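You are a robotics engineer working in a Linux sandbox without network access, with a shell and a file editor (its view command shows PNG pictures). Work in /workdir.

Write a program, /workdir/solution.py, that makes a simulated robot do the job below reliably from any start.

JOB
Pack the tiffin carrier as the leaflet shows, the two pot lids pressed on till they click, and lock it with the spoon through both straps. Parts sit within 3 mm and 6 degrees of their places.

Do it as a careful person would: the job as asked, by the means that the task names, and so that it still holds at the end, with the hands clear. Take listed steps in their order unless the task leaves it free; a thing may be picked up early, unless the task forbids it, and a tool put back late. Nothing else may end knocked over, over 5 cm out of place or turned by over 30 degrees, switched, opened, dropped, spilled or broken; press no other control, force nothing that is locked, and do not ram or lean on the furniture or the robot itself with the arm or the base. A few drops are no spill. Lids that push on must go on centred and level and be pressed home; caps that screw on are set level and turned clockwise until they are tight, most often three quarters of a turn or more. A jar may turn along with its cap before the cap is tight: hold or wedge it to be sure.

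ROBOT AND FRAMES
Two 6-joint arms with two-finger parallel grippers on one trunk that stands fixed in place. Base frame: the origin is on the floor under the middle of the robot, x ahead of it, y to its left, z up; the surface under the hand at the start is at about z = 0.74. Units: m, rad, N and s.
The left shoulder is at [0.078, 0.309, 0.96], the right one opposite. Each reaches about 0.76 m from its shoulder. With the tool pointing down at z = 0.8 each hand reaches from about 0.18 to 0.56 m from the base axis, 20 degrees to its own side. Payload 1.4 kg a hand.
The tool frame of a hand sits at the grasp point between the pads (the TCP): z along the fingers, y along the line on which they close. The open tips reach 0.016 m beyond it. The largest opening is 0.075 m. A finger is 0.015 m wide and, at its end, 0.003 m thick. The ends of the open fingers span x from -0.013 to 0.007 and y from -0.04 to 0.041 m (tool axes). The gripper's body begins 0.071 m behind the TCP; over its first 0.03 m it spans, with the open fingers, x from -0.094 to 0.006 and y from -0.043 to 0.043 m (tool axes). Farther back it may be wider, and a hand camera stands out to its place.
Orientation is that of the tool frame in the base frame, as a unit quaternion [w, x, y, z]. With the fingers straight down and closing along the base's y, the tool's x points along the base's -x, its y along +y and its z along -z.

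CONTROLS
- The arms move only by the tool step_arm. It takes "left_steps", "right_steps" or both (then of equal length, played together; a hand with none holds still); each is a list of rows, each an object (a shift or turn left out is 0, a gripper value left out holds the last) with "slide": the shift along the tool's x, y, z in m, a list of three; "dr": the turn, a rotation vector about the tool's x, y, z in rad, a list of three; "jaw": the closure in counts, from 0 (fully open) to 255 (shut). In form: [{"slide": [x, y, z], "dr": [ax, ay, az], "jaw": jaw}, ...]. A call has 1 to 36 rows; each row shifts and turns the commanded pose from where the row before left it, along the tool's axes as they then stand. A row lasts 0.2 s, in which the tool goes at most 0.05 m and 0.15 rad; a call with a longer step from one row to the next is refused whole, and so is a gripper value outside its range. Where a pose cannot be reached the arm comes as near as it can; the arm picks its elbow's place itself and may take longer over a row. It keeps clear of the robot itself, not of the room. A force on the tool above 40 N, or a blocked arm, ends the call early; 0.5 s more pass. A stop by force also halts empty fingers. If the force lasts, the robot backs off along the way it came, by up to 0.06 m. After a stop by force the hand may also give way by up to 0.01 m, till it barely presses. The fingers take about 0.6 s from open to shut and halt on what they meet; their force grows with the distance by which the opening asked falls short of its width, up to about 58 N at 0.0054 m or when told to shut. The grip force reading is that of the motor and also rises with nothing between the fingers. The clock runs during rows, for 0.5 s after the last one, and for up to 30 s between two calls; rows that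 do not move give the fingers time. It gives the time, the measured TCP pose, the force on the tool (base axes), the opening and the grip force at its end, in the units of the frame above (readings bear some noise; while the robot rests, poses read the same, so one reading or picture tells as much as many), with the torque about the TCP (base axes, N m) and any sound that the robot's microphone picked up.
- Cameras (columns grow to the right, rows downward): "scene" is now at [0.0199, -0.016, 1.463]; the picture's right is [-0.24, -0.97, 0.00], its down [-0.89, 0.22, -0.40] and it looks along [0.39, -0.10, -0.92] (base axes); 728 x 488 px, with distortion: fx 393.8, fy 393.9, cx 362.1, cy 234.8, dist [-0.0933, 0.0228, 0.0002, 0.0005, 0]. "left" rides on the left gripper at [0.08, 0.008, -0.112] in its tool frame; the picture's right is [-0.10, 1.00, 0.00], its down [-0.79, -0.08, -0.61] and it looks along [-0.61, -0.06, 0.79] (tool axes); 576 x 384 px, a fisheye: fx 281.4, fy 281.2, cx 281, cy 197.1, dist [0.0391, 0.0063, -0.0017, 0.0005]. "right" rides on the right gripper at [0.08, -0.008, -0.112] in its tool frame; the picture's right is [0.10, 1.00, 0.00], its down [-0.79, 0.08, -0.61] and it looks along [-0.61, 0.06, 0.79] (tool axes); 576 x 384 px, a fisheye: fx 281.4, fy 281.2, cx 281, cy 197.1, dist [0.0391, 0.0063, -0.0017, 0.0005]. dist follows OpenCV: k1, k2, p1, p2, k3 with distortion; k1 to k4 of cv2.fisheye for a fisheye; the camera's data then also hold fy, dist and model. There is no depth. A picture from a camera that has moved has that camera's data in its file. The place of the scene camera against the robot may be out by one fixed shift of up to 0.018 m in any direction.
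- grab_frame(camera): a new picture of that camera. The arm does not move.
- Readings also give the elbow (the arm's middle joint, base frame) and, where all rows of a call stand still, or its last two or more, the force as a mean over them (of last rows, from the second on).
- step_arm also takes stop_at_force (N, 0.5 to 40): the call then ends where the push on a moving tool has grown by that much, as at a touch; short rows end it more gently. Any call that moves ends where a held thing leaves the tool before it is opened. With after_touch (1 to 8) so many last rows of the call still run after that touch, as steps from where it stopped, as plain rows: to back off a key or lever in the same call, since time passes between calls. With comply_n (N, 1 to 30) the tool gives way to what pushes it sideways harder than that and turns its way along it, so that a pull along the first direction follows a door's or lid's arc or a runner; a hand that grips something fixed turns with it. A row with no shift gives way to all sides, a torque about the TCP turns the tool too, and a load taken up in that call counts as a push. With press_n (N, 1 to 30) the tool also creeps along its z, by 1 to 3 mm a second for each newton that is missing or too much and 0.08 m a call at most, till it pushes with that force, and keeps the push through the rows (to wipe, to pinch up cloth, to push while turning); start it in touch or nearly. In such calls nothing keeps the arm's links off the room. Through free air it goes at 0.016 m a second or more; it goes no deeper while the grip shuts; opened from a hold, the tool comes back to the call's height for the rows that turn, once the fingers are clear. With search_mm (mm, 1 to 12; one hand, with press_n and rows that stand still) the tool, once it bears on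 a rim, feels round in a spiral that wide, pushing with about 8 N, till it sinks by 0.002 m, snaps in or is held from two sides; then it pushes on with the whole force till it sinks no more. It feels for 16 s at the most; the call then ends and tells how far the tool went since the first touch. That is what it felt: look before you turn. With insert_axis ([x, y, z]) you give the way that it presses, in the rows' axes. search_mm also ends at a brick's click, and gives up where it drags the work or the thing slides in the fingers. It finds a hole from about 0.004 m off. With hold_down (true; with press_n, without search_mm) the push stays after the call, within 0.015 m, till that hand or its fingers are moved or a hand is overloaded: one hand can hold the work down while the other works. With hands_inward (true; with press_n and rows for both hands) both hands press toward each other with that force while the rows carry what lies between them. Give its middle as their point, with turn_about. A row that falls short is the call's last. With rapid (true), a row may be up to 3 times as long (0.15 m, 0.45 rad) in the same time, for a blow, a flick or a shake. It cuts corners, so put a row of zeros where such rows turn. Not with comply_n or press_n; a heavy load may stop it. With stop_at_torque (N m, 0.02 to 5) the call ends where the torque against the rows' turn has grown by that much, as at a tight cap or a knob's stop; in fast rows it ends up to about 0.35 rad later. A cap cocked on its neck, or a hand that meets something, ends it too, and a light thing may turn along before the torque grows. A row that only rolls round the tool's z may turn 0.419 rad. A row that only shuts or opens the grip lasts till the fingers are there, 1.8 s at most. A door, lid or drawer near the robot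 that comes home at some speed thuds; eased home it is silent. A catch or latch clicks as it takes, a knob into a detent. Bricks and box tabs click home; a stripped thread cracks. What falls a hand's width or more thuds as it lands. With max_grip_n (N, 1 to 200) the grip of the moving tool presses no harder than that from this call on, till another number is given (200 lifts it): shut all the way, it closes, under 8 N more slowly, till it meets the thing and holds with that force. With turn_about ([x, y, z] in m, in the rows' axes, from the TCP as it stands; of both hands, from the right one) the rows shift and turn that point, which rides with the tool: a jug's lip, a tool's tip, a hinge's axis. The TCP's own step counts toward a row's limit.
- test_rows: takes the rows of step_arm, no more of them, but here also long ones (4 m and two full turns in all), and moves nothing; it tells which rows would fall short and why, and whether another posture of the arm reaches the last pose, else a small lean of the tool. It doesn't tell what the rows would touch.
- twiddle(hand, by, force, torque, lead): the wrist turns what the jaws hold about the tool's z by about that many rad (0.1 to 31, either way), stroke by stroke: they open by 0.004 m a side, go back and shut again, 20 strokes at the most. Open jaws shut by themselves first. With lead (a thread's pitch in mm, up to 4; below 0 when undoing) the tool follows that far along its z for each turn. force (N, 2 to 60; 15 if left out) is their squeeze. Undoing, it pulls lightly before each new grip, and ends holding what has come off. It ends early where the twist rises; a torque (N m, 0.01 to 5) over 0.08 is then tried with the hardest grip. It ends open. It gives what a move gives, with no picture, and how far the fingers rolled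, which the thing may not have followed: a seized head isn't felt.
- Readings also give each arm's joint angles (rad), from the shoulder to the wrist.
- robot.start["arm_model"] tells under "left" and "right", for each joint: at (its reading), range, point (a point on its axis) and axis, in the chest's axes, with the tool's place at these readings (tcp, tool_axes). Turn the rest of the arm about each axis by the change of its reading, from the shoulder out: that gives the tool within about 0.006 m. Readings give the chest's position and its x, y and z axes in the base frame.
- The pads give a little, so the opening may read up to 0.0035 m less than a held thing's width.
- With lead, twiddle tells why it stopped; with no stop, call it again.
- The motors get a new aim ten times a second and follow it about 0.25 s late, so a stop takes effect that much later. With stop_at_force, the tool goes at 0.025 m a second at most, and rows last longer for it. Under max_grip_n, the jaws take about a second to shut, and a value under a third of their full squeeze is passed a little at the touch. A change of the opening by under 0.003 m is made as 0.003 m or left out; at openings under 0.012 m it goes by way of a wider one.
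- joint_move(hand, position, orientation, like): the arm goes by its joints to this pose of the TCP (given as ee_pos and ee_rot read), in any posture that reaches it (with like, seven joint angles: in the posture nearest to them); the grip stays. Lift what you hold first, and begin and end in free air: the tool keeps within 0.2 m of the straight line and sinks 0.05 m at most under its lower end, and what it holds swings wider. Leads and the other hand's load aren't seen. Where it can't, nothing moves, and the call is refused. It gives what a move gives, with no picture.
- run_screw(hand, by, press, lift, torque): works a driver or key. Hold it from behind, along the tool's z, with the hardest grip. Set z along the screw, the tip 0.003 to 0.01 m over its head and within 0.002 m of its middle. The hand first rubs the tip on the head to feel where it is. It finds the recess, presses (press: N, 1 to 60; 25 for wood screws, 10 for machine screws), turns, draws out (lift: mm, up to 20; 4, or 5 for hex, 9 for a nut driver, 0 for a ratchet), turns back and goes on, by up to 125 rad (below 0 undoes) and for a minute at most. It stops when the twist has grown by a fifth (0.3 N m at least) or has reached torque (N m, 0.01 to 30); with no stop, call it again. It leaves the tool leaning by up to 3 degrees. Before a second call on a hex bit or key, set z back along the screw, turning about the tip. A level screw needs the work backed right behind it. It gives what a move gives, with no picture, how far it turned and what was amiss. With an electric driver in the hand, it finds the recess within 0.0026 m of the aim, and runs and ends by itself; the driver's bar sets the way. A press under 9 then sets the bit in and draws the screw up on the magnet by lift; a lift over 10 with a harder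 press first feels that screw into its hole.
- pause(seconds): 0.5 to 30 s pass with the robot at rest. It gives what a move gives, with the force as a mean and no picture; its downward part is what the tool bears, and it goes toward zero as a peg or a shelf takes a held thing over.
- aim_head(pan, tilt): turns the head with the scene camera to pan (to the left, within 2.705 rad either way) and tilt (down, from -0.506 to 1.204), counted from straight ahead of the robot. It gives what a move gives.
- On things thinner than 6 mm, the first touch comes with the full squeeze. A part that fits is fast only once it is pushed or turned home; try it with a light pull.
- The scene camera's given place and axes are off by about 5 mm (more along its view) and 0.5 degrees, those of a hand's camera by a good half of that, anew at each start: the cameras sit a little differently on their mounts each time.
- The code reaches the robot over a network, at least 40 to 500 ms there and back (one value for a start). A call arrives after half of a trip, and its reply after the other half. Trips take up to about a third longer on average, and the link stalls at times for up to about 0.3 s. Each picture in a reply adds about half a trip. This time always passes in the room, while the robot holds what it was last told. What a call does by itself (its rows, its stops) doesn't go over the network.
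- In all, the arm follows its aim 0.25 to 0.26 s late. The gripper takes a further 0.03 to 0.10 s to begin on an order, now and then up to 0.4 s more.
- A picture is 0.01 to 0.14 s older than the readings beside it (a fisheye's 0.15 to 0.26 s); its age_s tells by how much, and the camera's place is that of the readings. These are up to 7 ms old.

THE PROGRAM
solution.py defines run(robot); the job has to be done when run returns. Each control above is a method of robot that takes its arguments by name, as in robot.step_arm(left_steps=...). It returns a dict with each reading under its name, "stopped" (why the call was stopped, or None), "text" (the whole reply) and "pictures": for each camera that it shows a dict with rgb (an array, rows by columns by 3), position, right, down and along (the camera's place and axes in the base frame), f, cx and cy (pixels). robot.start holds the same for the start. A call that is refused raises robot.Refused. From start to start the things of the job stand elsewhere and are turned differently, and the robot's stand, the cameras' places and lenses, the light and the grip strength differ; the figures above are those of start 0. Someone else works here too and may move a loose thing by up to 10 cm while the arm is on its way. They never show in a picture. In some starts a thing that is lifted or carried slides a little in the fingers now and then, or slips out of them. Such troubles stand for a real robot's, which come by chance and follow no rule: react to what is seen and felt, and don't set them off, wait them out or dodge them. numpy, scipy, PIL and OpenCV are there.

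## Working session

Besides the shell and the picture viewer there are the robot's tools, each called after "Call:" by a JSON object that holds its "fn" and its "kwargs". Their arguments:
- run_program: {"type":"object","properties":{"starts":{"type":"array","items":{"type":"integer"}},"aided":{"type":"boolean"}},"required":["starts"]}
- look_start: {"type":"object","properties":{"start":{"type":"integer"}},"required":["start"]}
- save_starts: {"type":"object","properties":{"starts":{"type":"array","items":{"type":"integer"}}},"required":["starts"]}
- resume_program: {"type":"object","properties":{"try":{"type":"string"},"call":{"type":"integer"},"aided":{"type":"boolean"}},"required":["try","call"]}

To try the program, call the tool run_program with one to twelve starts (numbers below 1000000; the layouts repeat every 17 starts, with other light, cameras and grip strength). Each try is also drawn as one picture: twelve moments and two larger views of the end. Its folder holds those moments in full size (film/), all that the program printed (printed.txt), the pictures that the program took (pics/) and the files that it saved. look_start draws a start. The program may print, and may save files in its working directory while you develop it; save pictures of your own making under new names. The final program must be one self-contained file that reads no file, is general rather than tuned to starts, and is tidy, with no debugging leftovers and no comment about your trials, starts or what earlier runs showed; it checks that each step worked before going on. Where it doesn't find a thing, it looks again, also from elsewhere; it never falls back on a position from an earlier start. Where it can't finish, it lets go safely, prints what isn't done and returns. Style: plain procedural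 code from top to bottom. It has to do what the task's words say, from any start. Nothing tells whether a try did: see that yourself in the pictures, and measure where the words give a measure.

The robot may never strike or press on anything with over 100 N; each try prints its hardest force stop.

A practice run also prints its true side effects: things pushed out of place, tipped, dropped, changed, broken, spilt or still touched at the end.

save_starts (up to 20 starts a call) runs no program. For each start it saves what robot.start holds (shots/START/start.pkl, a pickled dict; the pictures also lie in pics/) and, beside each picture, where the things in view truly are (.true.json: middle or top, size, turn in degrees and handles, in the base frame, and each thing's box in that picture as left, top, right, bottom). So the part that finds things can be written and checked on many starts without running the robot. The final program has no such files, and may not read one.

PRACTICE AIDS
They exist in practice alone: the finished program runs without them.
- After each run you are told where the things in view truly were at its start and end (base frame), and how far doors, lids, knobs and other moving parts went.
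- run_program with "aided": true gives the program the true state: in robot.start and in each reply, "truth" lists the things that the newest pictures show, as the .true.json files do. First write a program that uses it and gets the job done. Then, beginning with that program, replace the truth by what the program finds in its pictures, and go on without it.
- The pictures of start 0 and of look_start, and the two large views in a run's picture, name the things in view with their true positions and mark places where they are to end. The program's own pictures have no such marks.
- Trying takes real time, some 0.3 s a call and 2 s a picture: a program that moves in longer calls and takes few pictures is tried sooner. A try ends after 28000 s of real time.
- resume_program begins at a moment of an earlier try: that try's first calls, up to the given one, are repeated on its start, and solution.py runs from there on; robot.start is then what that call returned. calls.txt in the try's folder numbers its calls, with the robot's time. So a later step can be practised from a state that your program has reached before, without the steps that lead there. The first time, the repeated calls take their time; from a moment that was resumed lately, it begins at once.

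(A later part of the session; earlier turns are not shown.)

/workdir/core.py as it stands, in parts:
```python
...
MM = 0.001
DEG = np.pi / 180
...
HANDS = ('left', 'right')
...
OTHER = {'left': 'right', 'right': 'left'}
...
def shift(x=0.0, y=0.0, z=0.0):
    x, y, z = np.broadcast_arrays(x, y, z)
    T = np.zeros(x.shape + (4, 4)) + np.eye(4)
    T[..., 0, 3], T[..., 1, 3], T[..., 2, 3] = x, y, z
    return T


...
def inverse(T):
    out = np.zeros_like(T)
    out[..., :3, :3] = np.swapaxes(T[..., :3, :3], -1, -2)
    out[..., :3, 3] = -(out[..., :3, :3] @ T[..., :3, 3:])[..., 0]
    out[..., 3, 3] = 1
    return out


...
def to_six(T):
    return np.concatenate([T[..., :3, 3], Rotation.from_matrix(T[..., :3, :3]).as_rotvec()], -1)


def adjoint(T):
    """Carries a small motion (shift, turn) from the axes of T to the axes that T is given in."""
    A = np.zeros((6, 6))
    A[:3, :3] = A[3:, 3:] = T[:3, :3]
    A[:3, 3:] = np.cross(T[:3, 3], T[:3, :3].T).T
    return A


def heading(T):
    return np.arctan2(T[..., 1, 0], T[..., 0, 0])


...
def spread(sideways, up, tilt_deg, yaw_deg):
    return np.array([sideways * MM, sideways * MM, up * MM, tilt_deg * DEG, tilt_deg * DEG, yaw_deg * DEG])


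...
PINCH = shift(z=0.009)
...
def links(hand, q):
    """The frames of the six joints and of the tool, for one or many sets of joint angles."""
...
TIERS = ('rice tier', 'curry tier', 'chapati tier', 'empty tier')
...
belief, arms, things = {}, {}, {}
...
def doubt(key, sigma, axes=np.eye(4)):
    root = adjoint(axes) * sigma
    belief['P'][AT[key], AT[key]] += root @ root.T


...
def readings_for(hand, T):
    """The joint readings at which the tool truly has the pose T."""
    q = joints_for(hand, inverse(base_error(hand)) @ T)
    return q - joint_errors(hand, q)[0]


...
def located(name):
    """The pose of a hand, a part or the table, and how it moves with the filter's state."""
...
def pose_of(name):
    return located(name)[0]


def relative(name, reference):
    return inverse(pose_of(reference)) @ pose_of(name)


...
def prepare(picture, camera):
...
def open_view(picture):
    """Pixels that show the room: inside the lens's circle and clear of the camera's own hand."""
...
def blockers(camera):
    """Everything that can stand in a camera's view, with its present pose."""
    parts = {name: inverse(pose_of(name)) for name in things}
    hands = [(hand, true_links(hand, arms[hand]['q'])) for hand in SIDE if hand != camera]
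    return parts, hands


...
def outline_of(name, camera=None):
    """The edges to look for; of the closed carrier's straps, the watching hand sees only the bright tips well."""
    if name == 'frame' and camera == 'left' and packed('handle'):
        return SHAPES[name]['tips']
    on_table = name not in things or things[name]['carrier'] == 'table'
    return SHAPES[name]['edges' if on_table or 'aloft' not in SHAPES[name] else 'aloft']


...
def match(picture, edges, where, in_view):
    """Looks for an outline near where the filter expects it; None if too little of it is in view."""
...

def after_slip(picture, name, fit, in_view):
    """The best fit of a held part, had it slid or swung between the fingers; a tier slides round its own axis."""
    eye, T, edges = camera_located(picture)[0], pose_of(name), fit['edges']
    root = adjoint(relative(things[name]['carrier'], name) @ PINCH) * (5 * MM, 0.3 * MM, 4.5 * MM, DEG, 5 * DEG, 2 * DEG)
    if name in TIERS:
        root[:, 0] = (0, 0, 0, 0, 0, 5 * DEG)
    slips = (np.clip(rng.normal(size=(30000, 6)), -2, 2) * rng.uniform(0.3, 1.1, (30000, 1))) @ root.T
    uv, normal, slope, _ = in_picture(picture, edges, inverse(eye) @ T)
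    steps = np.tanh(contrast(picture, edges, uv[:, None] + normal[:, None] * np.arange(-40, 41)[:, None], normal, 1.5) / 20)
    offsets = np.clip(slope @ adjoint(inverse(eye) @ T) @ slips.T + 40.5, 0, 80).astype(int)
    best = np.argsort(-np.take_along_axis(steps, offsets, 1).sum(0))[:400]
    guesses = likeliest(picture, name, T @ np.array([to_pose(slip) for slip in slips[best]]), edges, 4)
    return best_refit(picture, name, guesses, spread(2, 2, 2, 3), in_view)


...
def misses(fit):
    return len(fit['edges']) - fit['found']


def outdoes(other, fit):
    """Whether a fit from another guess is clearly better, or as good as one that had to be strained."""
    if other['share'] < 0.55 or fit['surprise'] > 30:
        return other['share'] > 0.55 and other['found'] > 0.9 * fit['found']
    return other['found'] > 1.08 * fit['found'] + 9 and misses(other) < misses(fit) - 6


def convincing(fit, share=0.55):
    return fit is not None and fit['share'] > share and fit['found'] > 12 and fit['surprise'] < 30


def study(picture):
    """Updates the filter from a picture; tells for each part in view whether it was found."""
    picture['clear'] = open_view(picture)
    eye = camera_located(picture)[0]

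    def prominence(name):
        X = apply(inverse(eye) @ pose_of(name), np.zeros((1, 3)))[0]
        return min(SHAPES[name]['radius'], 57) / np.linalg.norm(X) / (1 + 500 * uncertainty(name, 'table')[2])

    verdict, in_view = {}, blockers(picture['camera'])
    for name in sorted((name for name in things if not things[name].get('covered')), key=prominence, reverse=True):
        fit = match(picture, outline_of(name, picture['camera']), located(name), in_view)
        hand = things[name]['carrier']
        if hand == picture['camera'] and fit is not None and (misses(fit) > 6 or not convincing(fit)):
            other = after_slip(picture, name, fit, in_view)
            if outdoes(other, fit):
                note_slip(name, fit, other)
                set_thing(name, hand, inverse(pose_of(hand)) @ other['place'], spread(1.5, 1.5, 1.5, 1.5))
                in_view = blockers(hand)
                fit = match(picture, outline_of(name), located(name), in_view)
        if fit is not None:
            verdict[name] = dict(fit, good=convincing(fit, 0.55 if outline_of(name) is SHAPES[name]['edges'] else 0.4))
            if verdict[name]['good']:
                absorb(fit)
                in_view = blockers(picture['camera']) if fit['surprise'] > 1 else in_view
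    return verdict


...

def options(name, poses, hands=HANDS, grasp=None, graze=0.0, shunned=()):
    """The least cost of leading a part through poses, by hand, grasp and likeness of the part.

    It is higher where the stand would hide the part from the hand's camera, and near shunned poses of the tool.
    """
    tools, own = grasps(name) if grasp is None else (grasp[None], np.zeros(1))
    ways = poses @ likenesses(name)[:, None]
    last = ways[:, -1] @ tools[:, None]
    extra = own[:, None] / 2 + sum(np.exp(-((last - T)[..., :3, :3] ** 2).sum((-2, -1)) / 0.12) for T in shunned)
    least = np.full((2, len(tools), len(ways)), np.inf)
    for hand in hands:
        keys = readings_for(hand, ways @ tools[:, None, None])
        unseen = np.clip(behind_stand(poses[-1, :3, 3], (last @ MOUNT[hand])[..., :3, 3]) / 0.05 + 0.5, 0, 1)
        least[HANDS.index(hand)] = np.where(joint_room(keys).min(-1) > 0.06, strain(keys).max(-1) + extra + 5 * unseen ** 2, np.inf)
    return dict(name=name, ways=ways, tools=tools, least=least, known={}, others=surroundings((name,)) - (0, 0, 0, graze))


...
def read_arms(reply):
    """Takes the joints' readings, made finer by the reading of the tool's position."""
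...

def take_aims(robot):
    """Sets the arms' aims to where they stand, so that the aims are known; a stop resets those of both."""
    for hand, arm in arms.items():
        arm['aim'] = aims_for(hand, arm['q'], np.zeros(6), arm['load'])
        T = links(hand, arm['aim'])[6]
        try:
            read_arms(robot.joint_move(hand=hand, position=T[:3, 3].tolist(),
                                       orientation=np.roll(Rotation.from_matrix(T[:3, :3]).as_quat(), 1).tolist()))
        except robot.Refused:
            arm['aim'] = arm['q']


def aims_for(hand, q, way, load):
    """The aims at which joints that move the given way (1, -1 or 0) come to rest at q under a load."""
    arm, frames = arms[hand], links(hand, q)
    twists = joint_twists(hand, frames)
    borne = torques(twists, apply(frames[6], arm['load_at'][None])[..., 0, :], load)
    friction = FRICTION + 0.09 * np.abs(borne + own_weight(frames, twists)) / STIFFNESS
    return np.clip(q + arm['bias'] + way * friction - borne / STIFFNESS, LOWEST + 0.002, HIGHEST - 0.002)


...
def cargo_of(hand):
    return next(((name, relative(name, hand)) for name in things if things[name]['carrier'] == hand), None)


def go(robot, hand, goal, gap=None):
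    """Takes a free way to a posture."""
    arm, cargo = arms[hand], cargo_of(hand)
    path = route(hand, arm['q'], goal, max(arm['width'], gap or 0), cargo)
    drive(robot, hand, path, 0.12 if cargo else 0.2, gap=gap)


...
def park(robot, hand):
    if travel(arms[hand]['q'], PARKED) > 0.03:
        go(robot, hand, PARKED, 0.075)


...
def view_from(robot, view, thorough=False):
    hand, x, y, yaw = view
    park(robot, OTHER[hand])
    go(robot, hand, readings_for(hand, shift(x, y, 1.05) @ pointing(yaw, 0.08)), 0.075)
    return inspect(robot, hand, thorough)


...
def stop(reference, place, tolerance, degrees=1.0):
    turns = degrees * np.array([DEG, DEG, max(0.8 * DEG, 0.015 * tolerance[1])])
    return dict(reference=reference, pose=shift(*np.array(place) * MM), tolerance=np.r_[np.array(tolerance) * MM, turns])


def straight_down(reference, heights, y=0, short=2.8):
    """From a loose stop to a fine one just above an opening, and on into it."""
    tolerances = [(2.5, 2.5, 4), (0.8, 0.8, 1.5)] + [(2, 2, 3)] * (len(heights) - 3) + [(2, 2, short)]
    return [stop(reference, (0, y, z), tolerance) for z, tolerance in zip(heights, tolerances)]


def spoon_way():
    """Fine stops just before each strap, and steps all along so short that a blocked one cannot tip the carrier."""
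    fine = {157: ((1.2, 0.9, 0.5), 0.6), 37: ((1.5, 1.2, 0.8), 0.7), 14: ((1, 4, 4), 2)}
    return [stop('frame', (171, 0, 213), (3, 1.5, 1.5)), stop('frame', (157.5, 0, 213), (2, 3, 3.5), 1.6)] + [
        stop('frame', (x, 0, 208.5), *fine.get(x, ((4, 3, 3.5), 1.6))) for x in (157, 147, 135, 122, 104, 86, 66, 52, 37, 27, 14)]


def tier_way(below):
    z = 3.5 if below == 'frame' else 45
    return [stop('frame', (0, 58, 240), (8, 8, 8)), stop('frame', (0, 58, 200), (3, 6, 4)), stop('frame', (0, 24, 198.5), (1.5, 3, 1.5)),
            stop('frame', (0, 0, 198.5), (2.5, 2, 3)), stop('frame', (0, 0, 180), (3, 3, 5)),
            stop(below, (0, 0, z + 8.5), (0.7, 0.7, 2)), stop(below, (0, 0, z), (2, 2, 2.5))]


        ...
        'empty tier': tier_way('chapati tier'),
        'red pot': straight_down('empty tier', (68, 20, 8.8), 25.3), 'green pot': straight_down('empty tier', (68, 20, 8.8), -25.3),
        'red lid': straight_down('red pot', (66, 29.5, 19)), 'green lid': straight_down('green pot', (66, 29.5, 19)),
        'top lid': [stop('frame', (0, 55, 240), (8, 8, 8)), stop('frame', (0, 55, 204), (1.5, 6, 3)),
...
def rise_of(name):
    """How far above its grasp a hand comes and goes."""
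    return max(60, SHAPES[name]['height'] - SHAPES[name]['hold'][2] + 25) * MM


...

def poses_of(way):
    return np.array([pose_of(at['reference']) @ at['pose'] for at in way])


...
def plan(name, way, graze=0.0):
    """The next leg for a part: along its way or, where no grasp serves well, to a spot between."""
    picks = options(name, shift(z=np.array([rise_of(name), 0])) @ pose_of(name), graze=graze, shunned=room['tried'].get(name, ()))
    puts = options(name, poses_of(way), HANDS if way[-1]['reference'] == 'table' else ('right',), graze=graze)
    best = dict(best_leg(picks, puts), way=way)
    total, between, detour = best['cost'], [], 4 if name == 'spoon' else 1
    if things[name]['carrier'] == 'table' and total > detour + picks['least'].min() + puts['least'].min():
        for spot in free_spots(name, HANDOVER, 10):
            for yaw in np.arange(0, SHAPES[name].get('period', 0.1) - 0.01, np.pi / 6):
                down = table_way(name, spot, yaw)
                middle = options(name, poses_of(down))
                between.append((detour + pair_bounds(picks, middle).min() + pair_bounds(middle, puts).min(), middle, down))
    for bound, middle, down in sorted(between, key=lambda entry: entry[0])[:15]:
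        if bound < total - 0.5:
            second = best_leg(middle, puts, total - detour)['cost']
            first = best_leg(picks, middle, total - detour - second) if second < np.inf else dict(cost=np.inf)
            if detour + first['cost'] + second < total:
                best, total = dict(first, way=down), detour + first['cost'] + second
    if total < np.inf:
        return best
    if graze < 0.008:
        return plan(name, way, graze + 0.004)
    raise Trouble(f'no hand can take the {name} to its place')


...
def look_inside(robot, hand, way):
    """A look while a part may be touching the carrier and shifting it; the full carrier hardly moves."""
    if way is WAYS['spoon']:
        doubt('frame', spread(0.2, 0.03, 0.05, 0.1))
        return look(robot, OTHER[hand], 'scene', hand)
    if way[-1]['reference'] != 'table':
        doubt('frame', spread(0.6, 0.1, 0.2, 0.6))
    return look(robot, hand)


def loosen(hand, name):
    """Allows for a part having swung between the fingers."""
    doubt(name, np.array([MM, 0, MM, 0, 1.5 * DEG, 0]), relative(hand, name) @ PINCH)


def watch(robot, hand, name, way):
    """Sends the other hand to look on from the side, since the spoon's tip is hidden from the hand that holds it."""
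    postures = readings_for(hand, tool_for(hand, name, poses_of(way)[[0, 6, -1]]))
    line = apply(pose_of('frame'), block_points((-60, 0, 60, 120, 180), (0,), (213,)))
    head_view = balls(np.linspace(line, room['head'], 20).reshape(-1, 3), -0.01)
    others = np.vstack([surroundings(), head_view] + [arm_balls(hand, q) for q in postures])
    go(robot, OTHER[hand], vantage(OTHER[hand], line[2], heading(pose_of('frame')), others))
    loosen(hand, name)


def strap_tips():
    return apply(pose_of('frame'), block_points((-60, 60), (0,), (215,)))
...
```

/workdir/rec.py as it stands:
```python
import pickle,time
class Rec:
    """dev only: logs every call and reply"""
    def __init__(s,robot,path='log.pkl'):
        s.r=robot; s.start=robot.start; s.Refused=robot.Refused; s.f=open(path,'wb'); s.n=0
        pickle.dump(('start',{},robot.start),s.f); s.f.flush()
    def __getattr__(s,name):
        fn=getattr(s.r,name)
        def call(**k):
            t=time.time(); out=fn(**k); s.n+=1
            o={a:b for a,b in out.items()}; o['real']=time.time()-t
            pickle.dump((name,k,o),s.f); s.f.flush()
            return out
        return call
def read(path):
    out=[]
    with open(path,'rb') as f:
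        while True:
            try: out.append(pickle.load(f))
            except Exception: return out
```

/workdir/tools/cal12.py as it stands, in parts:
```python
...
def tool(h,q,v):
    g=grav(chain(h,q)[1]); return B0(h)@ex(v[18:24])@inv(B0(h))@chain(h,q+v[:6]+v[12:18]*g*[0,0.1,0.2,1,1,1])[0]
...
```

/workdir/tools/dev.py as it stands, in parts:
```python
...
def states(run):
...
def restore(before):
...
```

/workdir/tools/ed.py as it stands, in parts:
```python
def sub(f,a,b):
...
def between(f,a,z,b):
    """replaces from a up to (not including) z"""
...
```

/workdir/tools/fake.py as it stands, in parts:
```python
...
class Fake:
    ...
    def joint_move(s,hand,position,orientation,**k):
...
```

```bash
cd /workdir/tools; cat > e40.py <<'E'
from ed import *
# spoon-phase doubts
sub('p7_work.py','''        doubt('frame', spread(0.2, 0.03, 0.05, 0.1))
        return look''','''        doubt('frame', spread(0.2, 0.03, 0.05, 0.1))
        for name in ('top lid', 'handle'):
            doubt(name, spread(0.3, 0.1, 0.05, 0.1))
        return look''')
sub('p7_work.py','''heading(pose_of('frame')), others))
    loosen(hand, name)''','''heading(pose_of('frame')), others))
    loosen(hand, name)
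    doubt('frame', spread(1, 0.5, 0.4, 0.3))
    for part in ('top lid', 'handle'):
        doubt(part, spread(1.5, 1, 0.3, 0.5))''')
sub('p7_work.py',"0.7), 14: ((1, 4, 4), 2)}","0.7), 14.6: ((1.1, 4, 4), 2)}")
sub('p7_work.py',"(x, 0, 208.5)","(x, 0, 208.6)")
sub('p7_work.py',"37, 27, 14)]","37, 27, 14.6)]")
# tiers and pots: pressed down they give way outward
sub('p7_work.py','''    z = 3.5 if below == 'frame' else 45
''','''    x, z = (0.8, 4) if below == 'frame' else (0, 45)
''')
sub('p7_work.py',"stop(below, (0, 0, z + 8.5), (0.7, 0.7, 2)), stop(below, (0, 0, z), (2, 2, 2.5))]","stop(below, (x, 0, z + 8.5), (0.7, 0.7, 2)), stop(below, (x, 0, z), (2, 2, 2.5))]")
sub('p7_work.py',"def straight_down(reference, heights, y=0, short=2.8):","def straight_down(reference, heights, x=0, y=0, short=2.8):")
sub('p7_work.py',"[stop(reference, (0, y, z), tolerance)","[stop(reference, (x, y, z), tolerance)")
sub('p7_work.py','''        'red pot': straight_down('empty tier', (68, 20, 8.8), 25.3), 'green pot': straight_down('empty tier', (68, 20, 8.8), -25.3),
''','''        'red pot': straight_down('empty tier', (68, 20, 8.8), 0.6, 25.2),
        'green pot': straight_down('empty tier', (68, 20, 8.8), 0.6, -25.2),
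''')
sub('p7_work.py','''def poses_of(way):
    return np.array([pose_of(at['reference']) @ at['pose'] for at in way])
''','''def seat_on(name):
    """The pose that stops on a thing are reckoned from; on a tier it tends to the frame's axis, lest errors add up."""
    toward = np.clip(relative('frame', name)[:2, 3] / 2, -0.6 * MM, 0.6 * MM) if name in TIERS else (0, 0)
    return pose_of(name) @ shift(*toward)


def poses_of(way):
    return np.array([seat_on(at['reference']) @ at['pose'] for at in way])
''')
# steep lean costs more where the placing is fine
sub('p4_plan.py',"def options(name, poses, hands=HANDS, grasp=None, graze=0.0, shunned=()):","def options(name, poses, hands=HANDS, grasp=None, graze=0.0, shunned=(), care=0.5):")
sub('p4_plan.py','''    It is higher where the stand would hide the part from the hand's camera, and near shunned poses of the tool.
''','''    It is higher where the stand would hide the part from the hand's camera, and near shunned poses of the tool;
    care is the weight of the grasp's own cost.
''')
sub('p4_plan.py',"extra = own[:, None] / 2 + sum(","extra = care * own[:, None] + sum(")
sub('p7_work.py','''    puts = options(name, poses_of(way), HANDS if way[-1]['reference'] == 'table' else ('right',), graze=graze)
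''','''    hands, care = (HANDS, 0.5) if way[-1]['reference'] == 'table' else (('right',), 1.2)
    puts = options(name, poses_of(way), hands, graze=graze, care=care)
''')
# the aim drifts
between('p5_move.py','def take_aims(robot):','def aims_for(','''def renew_aim(robot, hand):
    """Gives an arm a known aim where it stands; over many rows the aim drifts from their sum."""
    arm = arms[hand]
    aim = aims_for(hand, arm['q'], np.zeros(6), arm['load'])
    T = links(hand, aim)[6]
    orientation = np.roll(Rotation.from_matrix(T[:3, :3]).as_quat(), 1)
    with contextlib.suppress(robot.Refused):
        read_arms(robot.joint_move(hand=hand, position=T[:3, 3].tolist(), orientation=orientation.tolist(),
                                   like=np.insert(aim, 2, 0).tolist()))
        arm['aim'] = aim


def take_aims(robot):
    """At the start and after a stop, the aims of both arms lie where they stand."""
    for hand, arm in arms.items():
        arm['aim'] = arm['q']
        renew_aim(robot, hand)


''')
sub('p7_work.py','''    park(robot, OTHER[hand])
    go(robot, hand, readings_for(hand, shift(z=rise_of(name))''','''    park(robot, OTHER[hand])
    renew_aim(robot, hand)
    go(robot, hand, readings_for(hand, shift(z=rise_of(name))''')
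# far slips
sub('p3_filter.py','''def after_slip(picture, name, fit, in_view):''','''def after_slip(picture, name, fit, in_view, far):''')
sub('p3_filter.py','''    root = adjoint(relative(things[name]['carrier'], name) @ PINCH) * (5 * MM, 0.3 * MM, 4.5 * MM, DEG, 5 * DEG, 2 * DEG)
    if name in TIERS:
        root[:, 0] = (0, 0, 0, 0, 0, 5 * DEG)
''','''    sigma = (5 * MM, 0.3 * MM, (20 if far else 4.5) * MM, DEG, (10 if far else 5) * DEG, 2 * DEG)
    root = adjoint(relative(things[name]['carrier'], name) @ PINCH) * sigma
    if name in TIERS:
        root[:, 0] = (0, 0, 0, 0, 0, (10 if far else 5) * DEG)
''')
sub('p3_filter.py','''            other = after_slip(picture, name, fit, in_view)
''','''            other = after_slip(picture, name, fit, in_view, far=False)
            if max(fit['share'], other['share']) < 0.45:
                other = after_slip(picture, name, fit, in_view, far=True)
''')
E
cat ed.py; python e40.py; cd ..; ./build.sh; grep -n "def take_aims" -B14 -A8 core.py | head -40; cat tools/s23.py
```

```text
def sub(f,a,b):
    f='/workdir/src/'+f.replace('.py','')+'.py'; s=open(f).read(); assert s.count(a)==1,(f,s.count(a),a); open(f,'w').write(s.replace(a,b))
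def between(f,a,z,b):
    """replaces from a up to (not including) z"""
    f='/workdir/src/'+f.replace('.py','')+'.py'; s=open(f).read(); assert s.count(a)==1,(f,s.count(a),a); i=s.index(a); j=s.index(z,i+1) if z else len(s); open(f,'w').write(s[:i]+b+s[j:])
1254-
1255-
1256-def renew_aim(robot, hand):
1257-    """Gives an arm a known aim where it stands; over many rows the aim drifts from their sum."""
1258-    arm = arms[hand]
1259-    aim = aims_for(hand, arm['q'], np.zeros(6), arm['load'])
1260-    T = links(hand, aim)[6]
1261-    orientation = np.roll(Rotation.from_matrix(T[:3, :3]).as_quat(), 1)
1262-    with contextlib.suppress(robot.Refused):
1263-        read_arms(robot.joint_move(hand=hand, position=T[:3, 3].tolist(), orientation=orientation.tolist(),
1264-                                   like=np.insert(aim, 2, 0).tolist()))
1265-        arm['aim'] = aim
1266-
1267-
1268:def take_aims(robot):
1269-    """At the start and after a stop, the aims of both arms lie where they stand."""
1270-    for hand, arm in arms.items():
1271-        arm['aim'] = arm['q']
1272-        renew_aim(robot, hand)
1273-
1274-
1275-def aims_for(hand, q, way, load):
1276-    """The aims at which joints that move the given way (1, -1 or 0) come to rest at q under a load."""
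"""slip detections of the present code on recorded pictures"""
from dev import *
U=np.r_[[1e3]*3,[1/DEG]*3]
for run in sys.argv[1:]:
    tot=tried=0
    for n,cam,pic,before,res in states(run):
        if cam=='scene': continue
        restore(before); c=cargo_of(cam)
        if not c: continue
        name=c[0]; p=prepare(pic,cam); p['clear']=open_view(p); iv=blockers(cam); fit=match(p,outline_of(name),located(name),iv); tot+=1
        if fit is not None and (misses(fit)>6 or not convincing(fit)):
            o=after_slip(p,name,fit,iv); tried+=1
            if outdoes(o,fit):
                old=to_six(inverse(pose_of(name))@camera_located(p)[0]@res[name][0])*U if name in res else None
                print(run,n,name,'fit',round(fit['found']),len(fit['edges']),round(fit['surprise']),'slip',round(o['found']),len(o['edges']),round(o['share'],2),(to_six(inverse(pose_of(name))@o['place'])*U).round(1),'old',None if old is None else old.round(1),flush=True)
    print(run,tot,tried,flush=True)
```

```bash
cd /workdir/tools; export OMP_NUM_THREADS=1; cat > s35.py <<'E'
"""far slip detections of the present code on recorded pictures"""
from dev import *
U=np.r_[[1e3]*3,[1/DEG]*3]
for run in sys.argv[1:]:
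    tot=tried=0
    for n,cam,pic,before,res in states(run):
        if cam=='scene': continue
        restore(before); c=cargo_of(cam)
        if not c: continue
        name=c[0]; tot+=1
        if name not in res or res[name][2]>0.5: continue
        if '92' in run and 90<n<170: continue
        p=prepare(pic,cam); p['clear']=open_view(p); iv=blockers(cam); fit=match(p,outline_of(name),located(name),iv)
        if fit is not None and (misses(fit)>6 or not convincing(fit)):
            o=after_slip(p,name,fit,iv,False)
            if max(o['share'],fit['share'])<0.45:
                tried+=1; o=after_slip(p,name,fit,iv,True)
                print(run,n,name,outdoes(o,fit),'fit',round(fit['found']),len(fit['edges']),round(fit['surprise']),'slip',round(o['found']),len(o.get('edges',[])),round(o['share'],2),(to_six(inverse(pose_of(name))@o['place'])*U).round(1) if o['found'] else '',flush=True)
    print(run,tot,tried,flush=True)
E
(python s35.py 028_start92 028_start85 028_start87 028_start94 028_start96 028_start97 > /tmp/a.txt 2>&1 & python s35.py 028_start98 028_start99 028_start100 028_start86 028_start88 028_start101 > /tmp/b.txt 2>&1; wait); cat /tmp/a.txt /tmp/b.txt | cut -c1-150 | head -70
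```

```text
028_start92 72 frame True fit 64 151 1 slip 112 155 0.65 [  0.6   0.4 -36.7  -1.   -0.4   1.7]
028_start92 74 frame True fit 54 151 2 slip 107 151 0.9 [  1.6  -3.5 -32.2  -0.8  -0.4   0.3]
028_start92 76 frame True fit 61 152 1 slip 108 153 0.9 [  1.6  -3.4 -32.3  -0.7  -0.4  -0.1]
028_start92 78 frame True fit 54 152 1 slip 106 151 0.86 [  5.6  -3.2 -33.6  -0.8  -1.5   0.1]
028_start92 80 frame True fit 53 152 2 slip 93 154 0.75 [  5.   -1.8 -37.6  -0.5  -1.3   0.5]
028_start92 82 frame True fit 60 150 1 slip 93 154 0.59 [ -0.1  -0.7 -37.3  -0.8  -0.2   2.3]
028_start92 86 frame True fit 49 152 4 slip 112 151 0.9 [  6.6  -3.6 -33.6  -0.7  -1.7  -0.3]
028_start92 88 frame True fit 54 151 7 slip 105 150 0.86 [  6.7  -4.2 -33.5  -1.   -1.8  -0.1]
028_start92 90 frame True fit 72 155 6 slip 94 158 0.62 [ -0.6  -0.7 -39.1  -0.8   0.    2.4]
028_start92 170 frame True fit 66 154 3 slip 104 149 0.86 [  2.1  -4.5 -30.4  -0.9  -0.6  -0. ]
028_start92 702 red lid False fit 21 49 0 slip 22 50 0.02 [ 0.7  0.2 -0.9 -0.3  0.6 -1.3]
028_start92 232 11
028_start85 432 red pot False fit 18 51 0 slip 13 52 0.25 [-4.6  0.3 -6.6  1.1 10.7 -1.7]
028_start85 437 red pot False fit 22 55 0 slip 18 65 0.27 [  9.8  -0.3 -12.6  -1.1   2.6   1.1]
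028_start85 439 red pot False fit 24 53 0 slip 15 59 0.25 [  4.4   1.6 -10.5  -0.1   4.8   1. ]
028_start85 441 red pot False fit 16 53 1 slip 16 56 0.29 [ 1.9 -0.2  0.7  0.2  3.   1.4]
028_start85 173 4
028_start87 499 red pot False fit 20 47 0 slip 0 0 0 
028_start87 188 1
028_start94 378 red pot False fit 21 52 5 slip 16 60 0.26 [ 11.8   0.  -11.9   0.9   8.4  -0.5]
028_start94 809 spoon False fit 32 68 1 slip 31 69 0.43 [-0.3 -0.4 -0.5 -0.4 -0.2  0.1]
028_start94 183 2
028_start96 503 green pot False fit 20 47 0 slip 17 54 0.32 [12.1 -0.4 -5.1  1.9 -9.2 -2.9]
028_start96 508 green pot False fit 20 49 3 slip 50 80 0.62 [  4.   -1.5 -22.2  -1.6  -8.3   3.4]
028_start96 510 green pot False fit 13 47 0 slip 13 43 0.29 [-10.    0.4   4.1  -0.9  -0.7  -1.3]
028_start96 188 3
028_start97 523 red lid False fit 19 49 0 slip 19 54 0.44 [-1.   1.6 -5.3 -2.4 13.   0.7]
028_start97 545 red lid False fit 25 49 1 slip 15 47 0.47 [-9.1  0.4 -3.4 -0.2 12.8 -0.5]
028_start97 566 red lid False fit 22 49 1 slip 17 41 0.75 [-5.6 -0.1  9.5 -2.   5.5  0.5]
028_start97 596 red lid False fit 22 51 1 slip 25 55 0.53 [ 0.3 -2.2 -5.8  1.  14.2 -2.3]
028_start97 598 red lid False fit 23 50 1 slip 16 44 0.41 [  0.2  -0.2   3.4  -0.  -10.7  -0.7]
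028_start97 600 red lid False fit 24 51 1 slip 18 50 0.47 [-6.4  0.3 -4.2 -3.2 13.3  1.8]
028_start97 602 red lid False fit 29 50 1 slip 29 50 0.34 [ 0.3  0.3 -0.5  0.2  0.9  0.6]
028_start97 604 red lid False fit 24 51 1 slip 26 55 0.17 [ 7.2  0.7 -5.5 -0.6  6.9 -0.8]
028_start97 610 red lid False fit 22 49 0 slip 29 57 0.16 [ 5.7 -0.2 -4.4 -1.1  5.6  0.8]
028_start97 614 red lid False fit 23 50 0 slip 28 56 0.23 [ 6.2 -0.5 -4.5 -1.2  5.7  3.3]
028_start97 620 red lid False fit 21 50 0 slip 10 33 0.3 [11.9 -0.8 -7.1 -3.5  5.4  2.9]
028_start97 622 red lid False fit 21 50 0 slip 27 53 0.14 [ 4.9  0.9 -4.1 -0.   5.4 -1.8]
028_start97 297 12
028_start98 406 red pot False fit 21 50 0 slip 13 56 0.23 [  1.7  -1.1 -13.6   1.3  -2.7  -1.8]
028_start98 410 red pot False fit 20 50 4 slip 13 58 0.22 [  4.3   1.8 -12.8   1.4   5.6   0.4]
028_start98 217 2
028_start99 36 0
028_start100 793 spoon False fit 27 73 0 slip 44 113 0.41 [ 7.6 -5.3  2.   1.8 -1.1  4.4]
028_start100 797 spoon False fit 32 73 1 slip 46 116 0.35 [ 6.7 -5.4  7.6  1.2  2.2  3.9]
028_start100 801 spoon False fit 31 70 1 slip 36 79 0.45 [ 4.9 -1.   7.3 -2.2  3.   0.1]
028_start100 809 spoon False fit 26 64 2 slip 36 92 0.33 [ 4.9 -0.3 14.3 -0.6  2.4 -0.3]
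028_start100 194 4
028_start86 687 green lid False fit 2 14 0 slip 3 14 0.24 [ 2.6 -0.3 -4.5  0.9 -4.6  2.2]
028_start86 187 1
028_start88 482 red pot False fit 21 48 0 slip 47 78 0.6 [  7.3  -0.9 -23.7  -1.   -8.4   0.3]
028_start88 487 red pot False fit 14 50 0 slip 41 80 0.51 [  8.4  -0.4 -24.3  -0.8  -8.8   1.5]
028_start88 534 green pot False fit 19 49 0 slip 22 50 0.44 [-0.3 -0.2  0.5  2.4  1.7  0.2]
028_start88 537 green pot False fit 15 50 1 slip 12 53 0.22 [ -0.9  -0.4 -12.    0.   -1.9   1. ]
028_start88 540 green pot False fit 19 50 0 slip 20 51 0.38 [ 0.1 -0.4  1.  -0.4  4.7  0.2]
028_start88 202 5
028_start101 353 red pot False fit 21 50 0 slip 47 80 0.59 [  5.8  -1.5 -25.8  -2.7  -6.1  -1. ]
028_start101 407 green pot False fit 10 50 0 slip 36 76 0.48 [  4.6  -0.8 -21.7  -0.1 -10.4  -0.7]
028_start101 409 green pot False fit 21 50 1 slip 22 58 0.39 [14.4  1.3 -6.7 -1.1 -9.4 -0.2]
028_start101 411 green pot False fit 21 50 0 slip 21 51 0.42 [ 4.1  1.3 -2.3 -0.5 -8.1 -1. ]
028_start101 500 red lid False fit 7 19 0 slip 8 30 0.46 [ 0.9 -0.   0.5 -0.6  2.3  0. ]
028_start101 502 red lid False fit 7 30 1 slip 7 30 0.28 [ 2.6  0.1 -1.2  0.   1.4 -0.3]
028_start101 518 red lid False fit 6 16 3 slip 7 29 0.36 [-0.1 -0.2  2.3  0.4 -0.   0.1]
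028_start101 294 7
```

```bash
cd /workdir/tools; cat > e41.py <<'E'
from ed import *
sub('p3_filter.py',"            if max(fit['share'], other['share']) < 0.45:","            if max(fit['share'], other['share']) < 0.45 and name in ('frame', *TIERS):")
E
python e41.py; cd ..; ./build.sh; cd tools; cat s13.py; export OMP_NUM_THREADS=1; timeout 550 python s13.py 028_start97 028_start101 2>&1 | cut -c1-150 | head -60
```

```text
"""plans for all parts from a run's first checkpoint"""
import sys; sys.path.insert(0,'/workdir')
from devrun import *
for run in sys.argv[1:]:
    d=glob.glob(f'/workdir/runs/{run}*')[0]; cks=sorted(glob.glob(d+'/ck_*.pkl'),key=lambda f:(int(''.join(c for c in f.split('/')[-1] if c.isdigit()) or 0)))
    if not cks: print(run,'no ck'); continue
    load(cks[0]); t0=time.time(); legs=0
    for h in SIDE: arms[h].update(q=PARKED)
    print(run,'L',int(d.split('start')[1])%17,'wall %.2f'%room['wall'],missing(),end=': ')
    if missing(): print(); continue
    while not packed('spoon') and legs<40:
        name,way=next_errand(); legs+=1
        try: leg=plan(name,way)
        except Trouble as e: print('FAIL',name,end=' '); set_thing(name,way[-1]['reference'],way[-1]['pose'],0.001); things[name]['packed']=True; continue
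        h=leg['hand']; q=readings_for(h,shift(z=np.array([rise_of(name),0]))@leg['start']@leg['grasp']); b=(q[:,2]-CRANK).min()
        if b<0.65 or leg['cost']>4.5 or name=='spoon': print(f"{name[:3]}{name[-1]} {h[0]} c{leg['cost']:.1f} l{np.arctan2(*( (leg['grasp'][:3,:3].T@UP)[[0,2]]*-1))/DEG:.0f} r{np.arcsin(leg['grasp'][2,1])/DEG:.0f} b{b:.2f} >{leg['way'][-1]['reference'][:3]} |",end=' ',flush=True)
        at=leg['way'][-1]; set_thing(name,at['reference'],at['pose'],0.001); things[name]['packed']=at['reference']!='table'
    print(f'legs {legs} {time.time()-t0:.0f}s',flush=True)
028_start97 L 12 wall -0.77 []: redd r c5.3 l46 r0 b1.77 >tab | spon r c4.6 l-8 r-4 b0.78 >fra | legs 19 54s
028_start101 L 16 wall -0.78 []: redd r c5.6 l46 r0 b1.01 >tab | spon r c8.2 l-16 r-8 b0.58 >tab | spon r c1.0 l8 r0 b1.80 >fra | legs 22 36s
```

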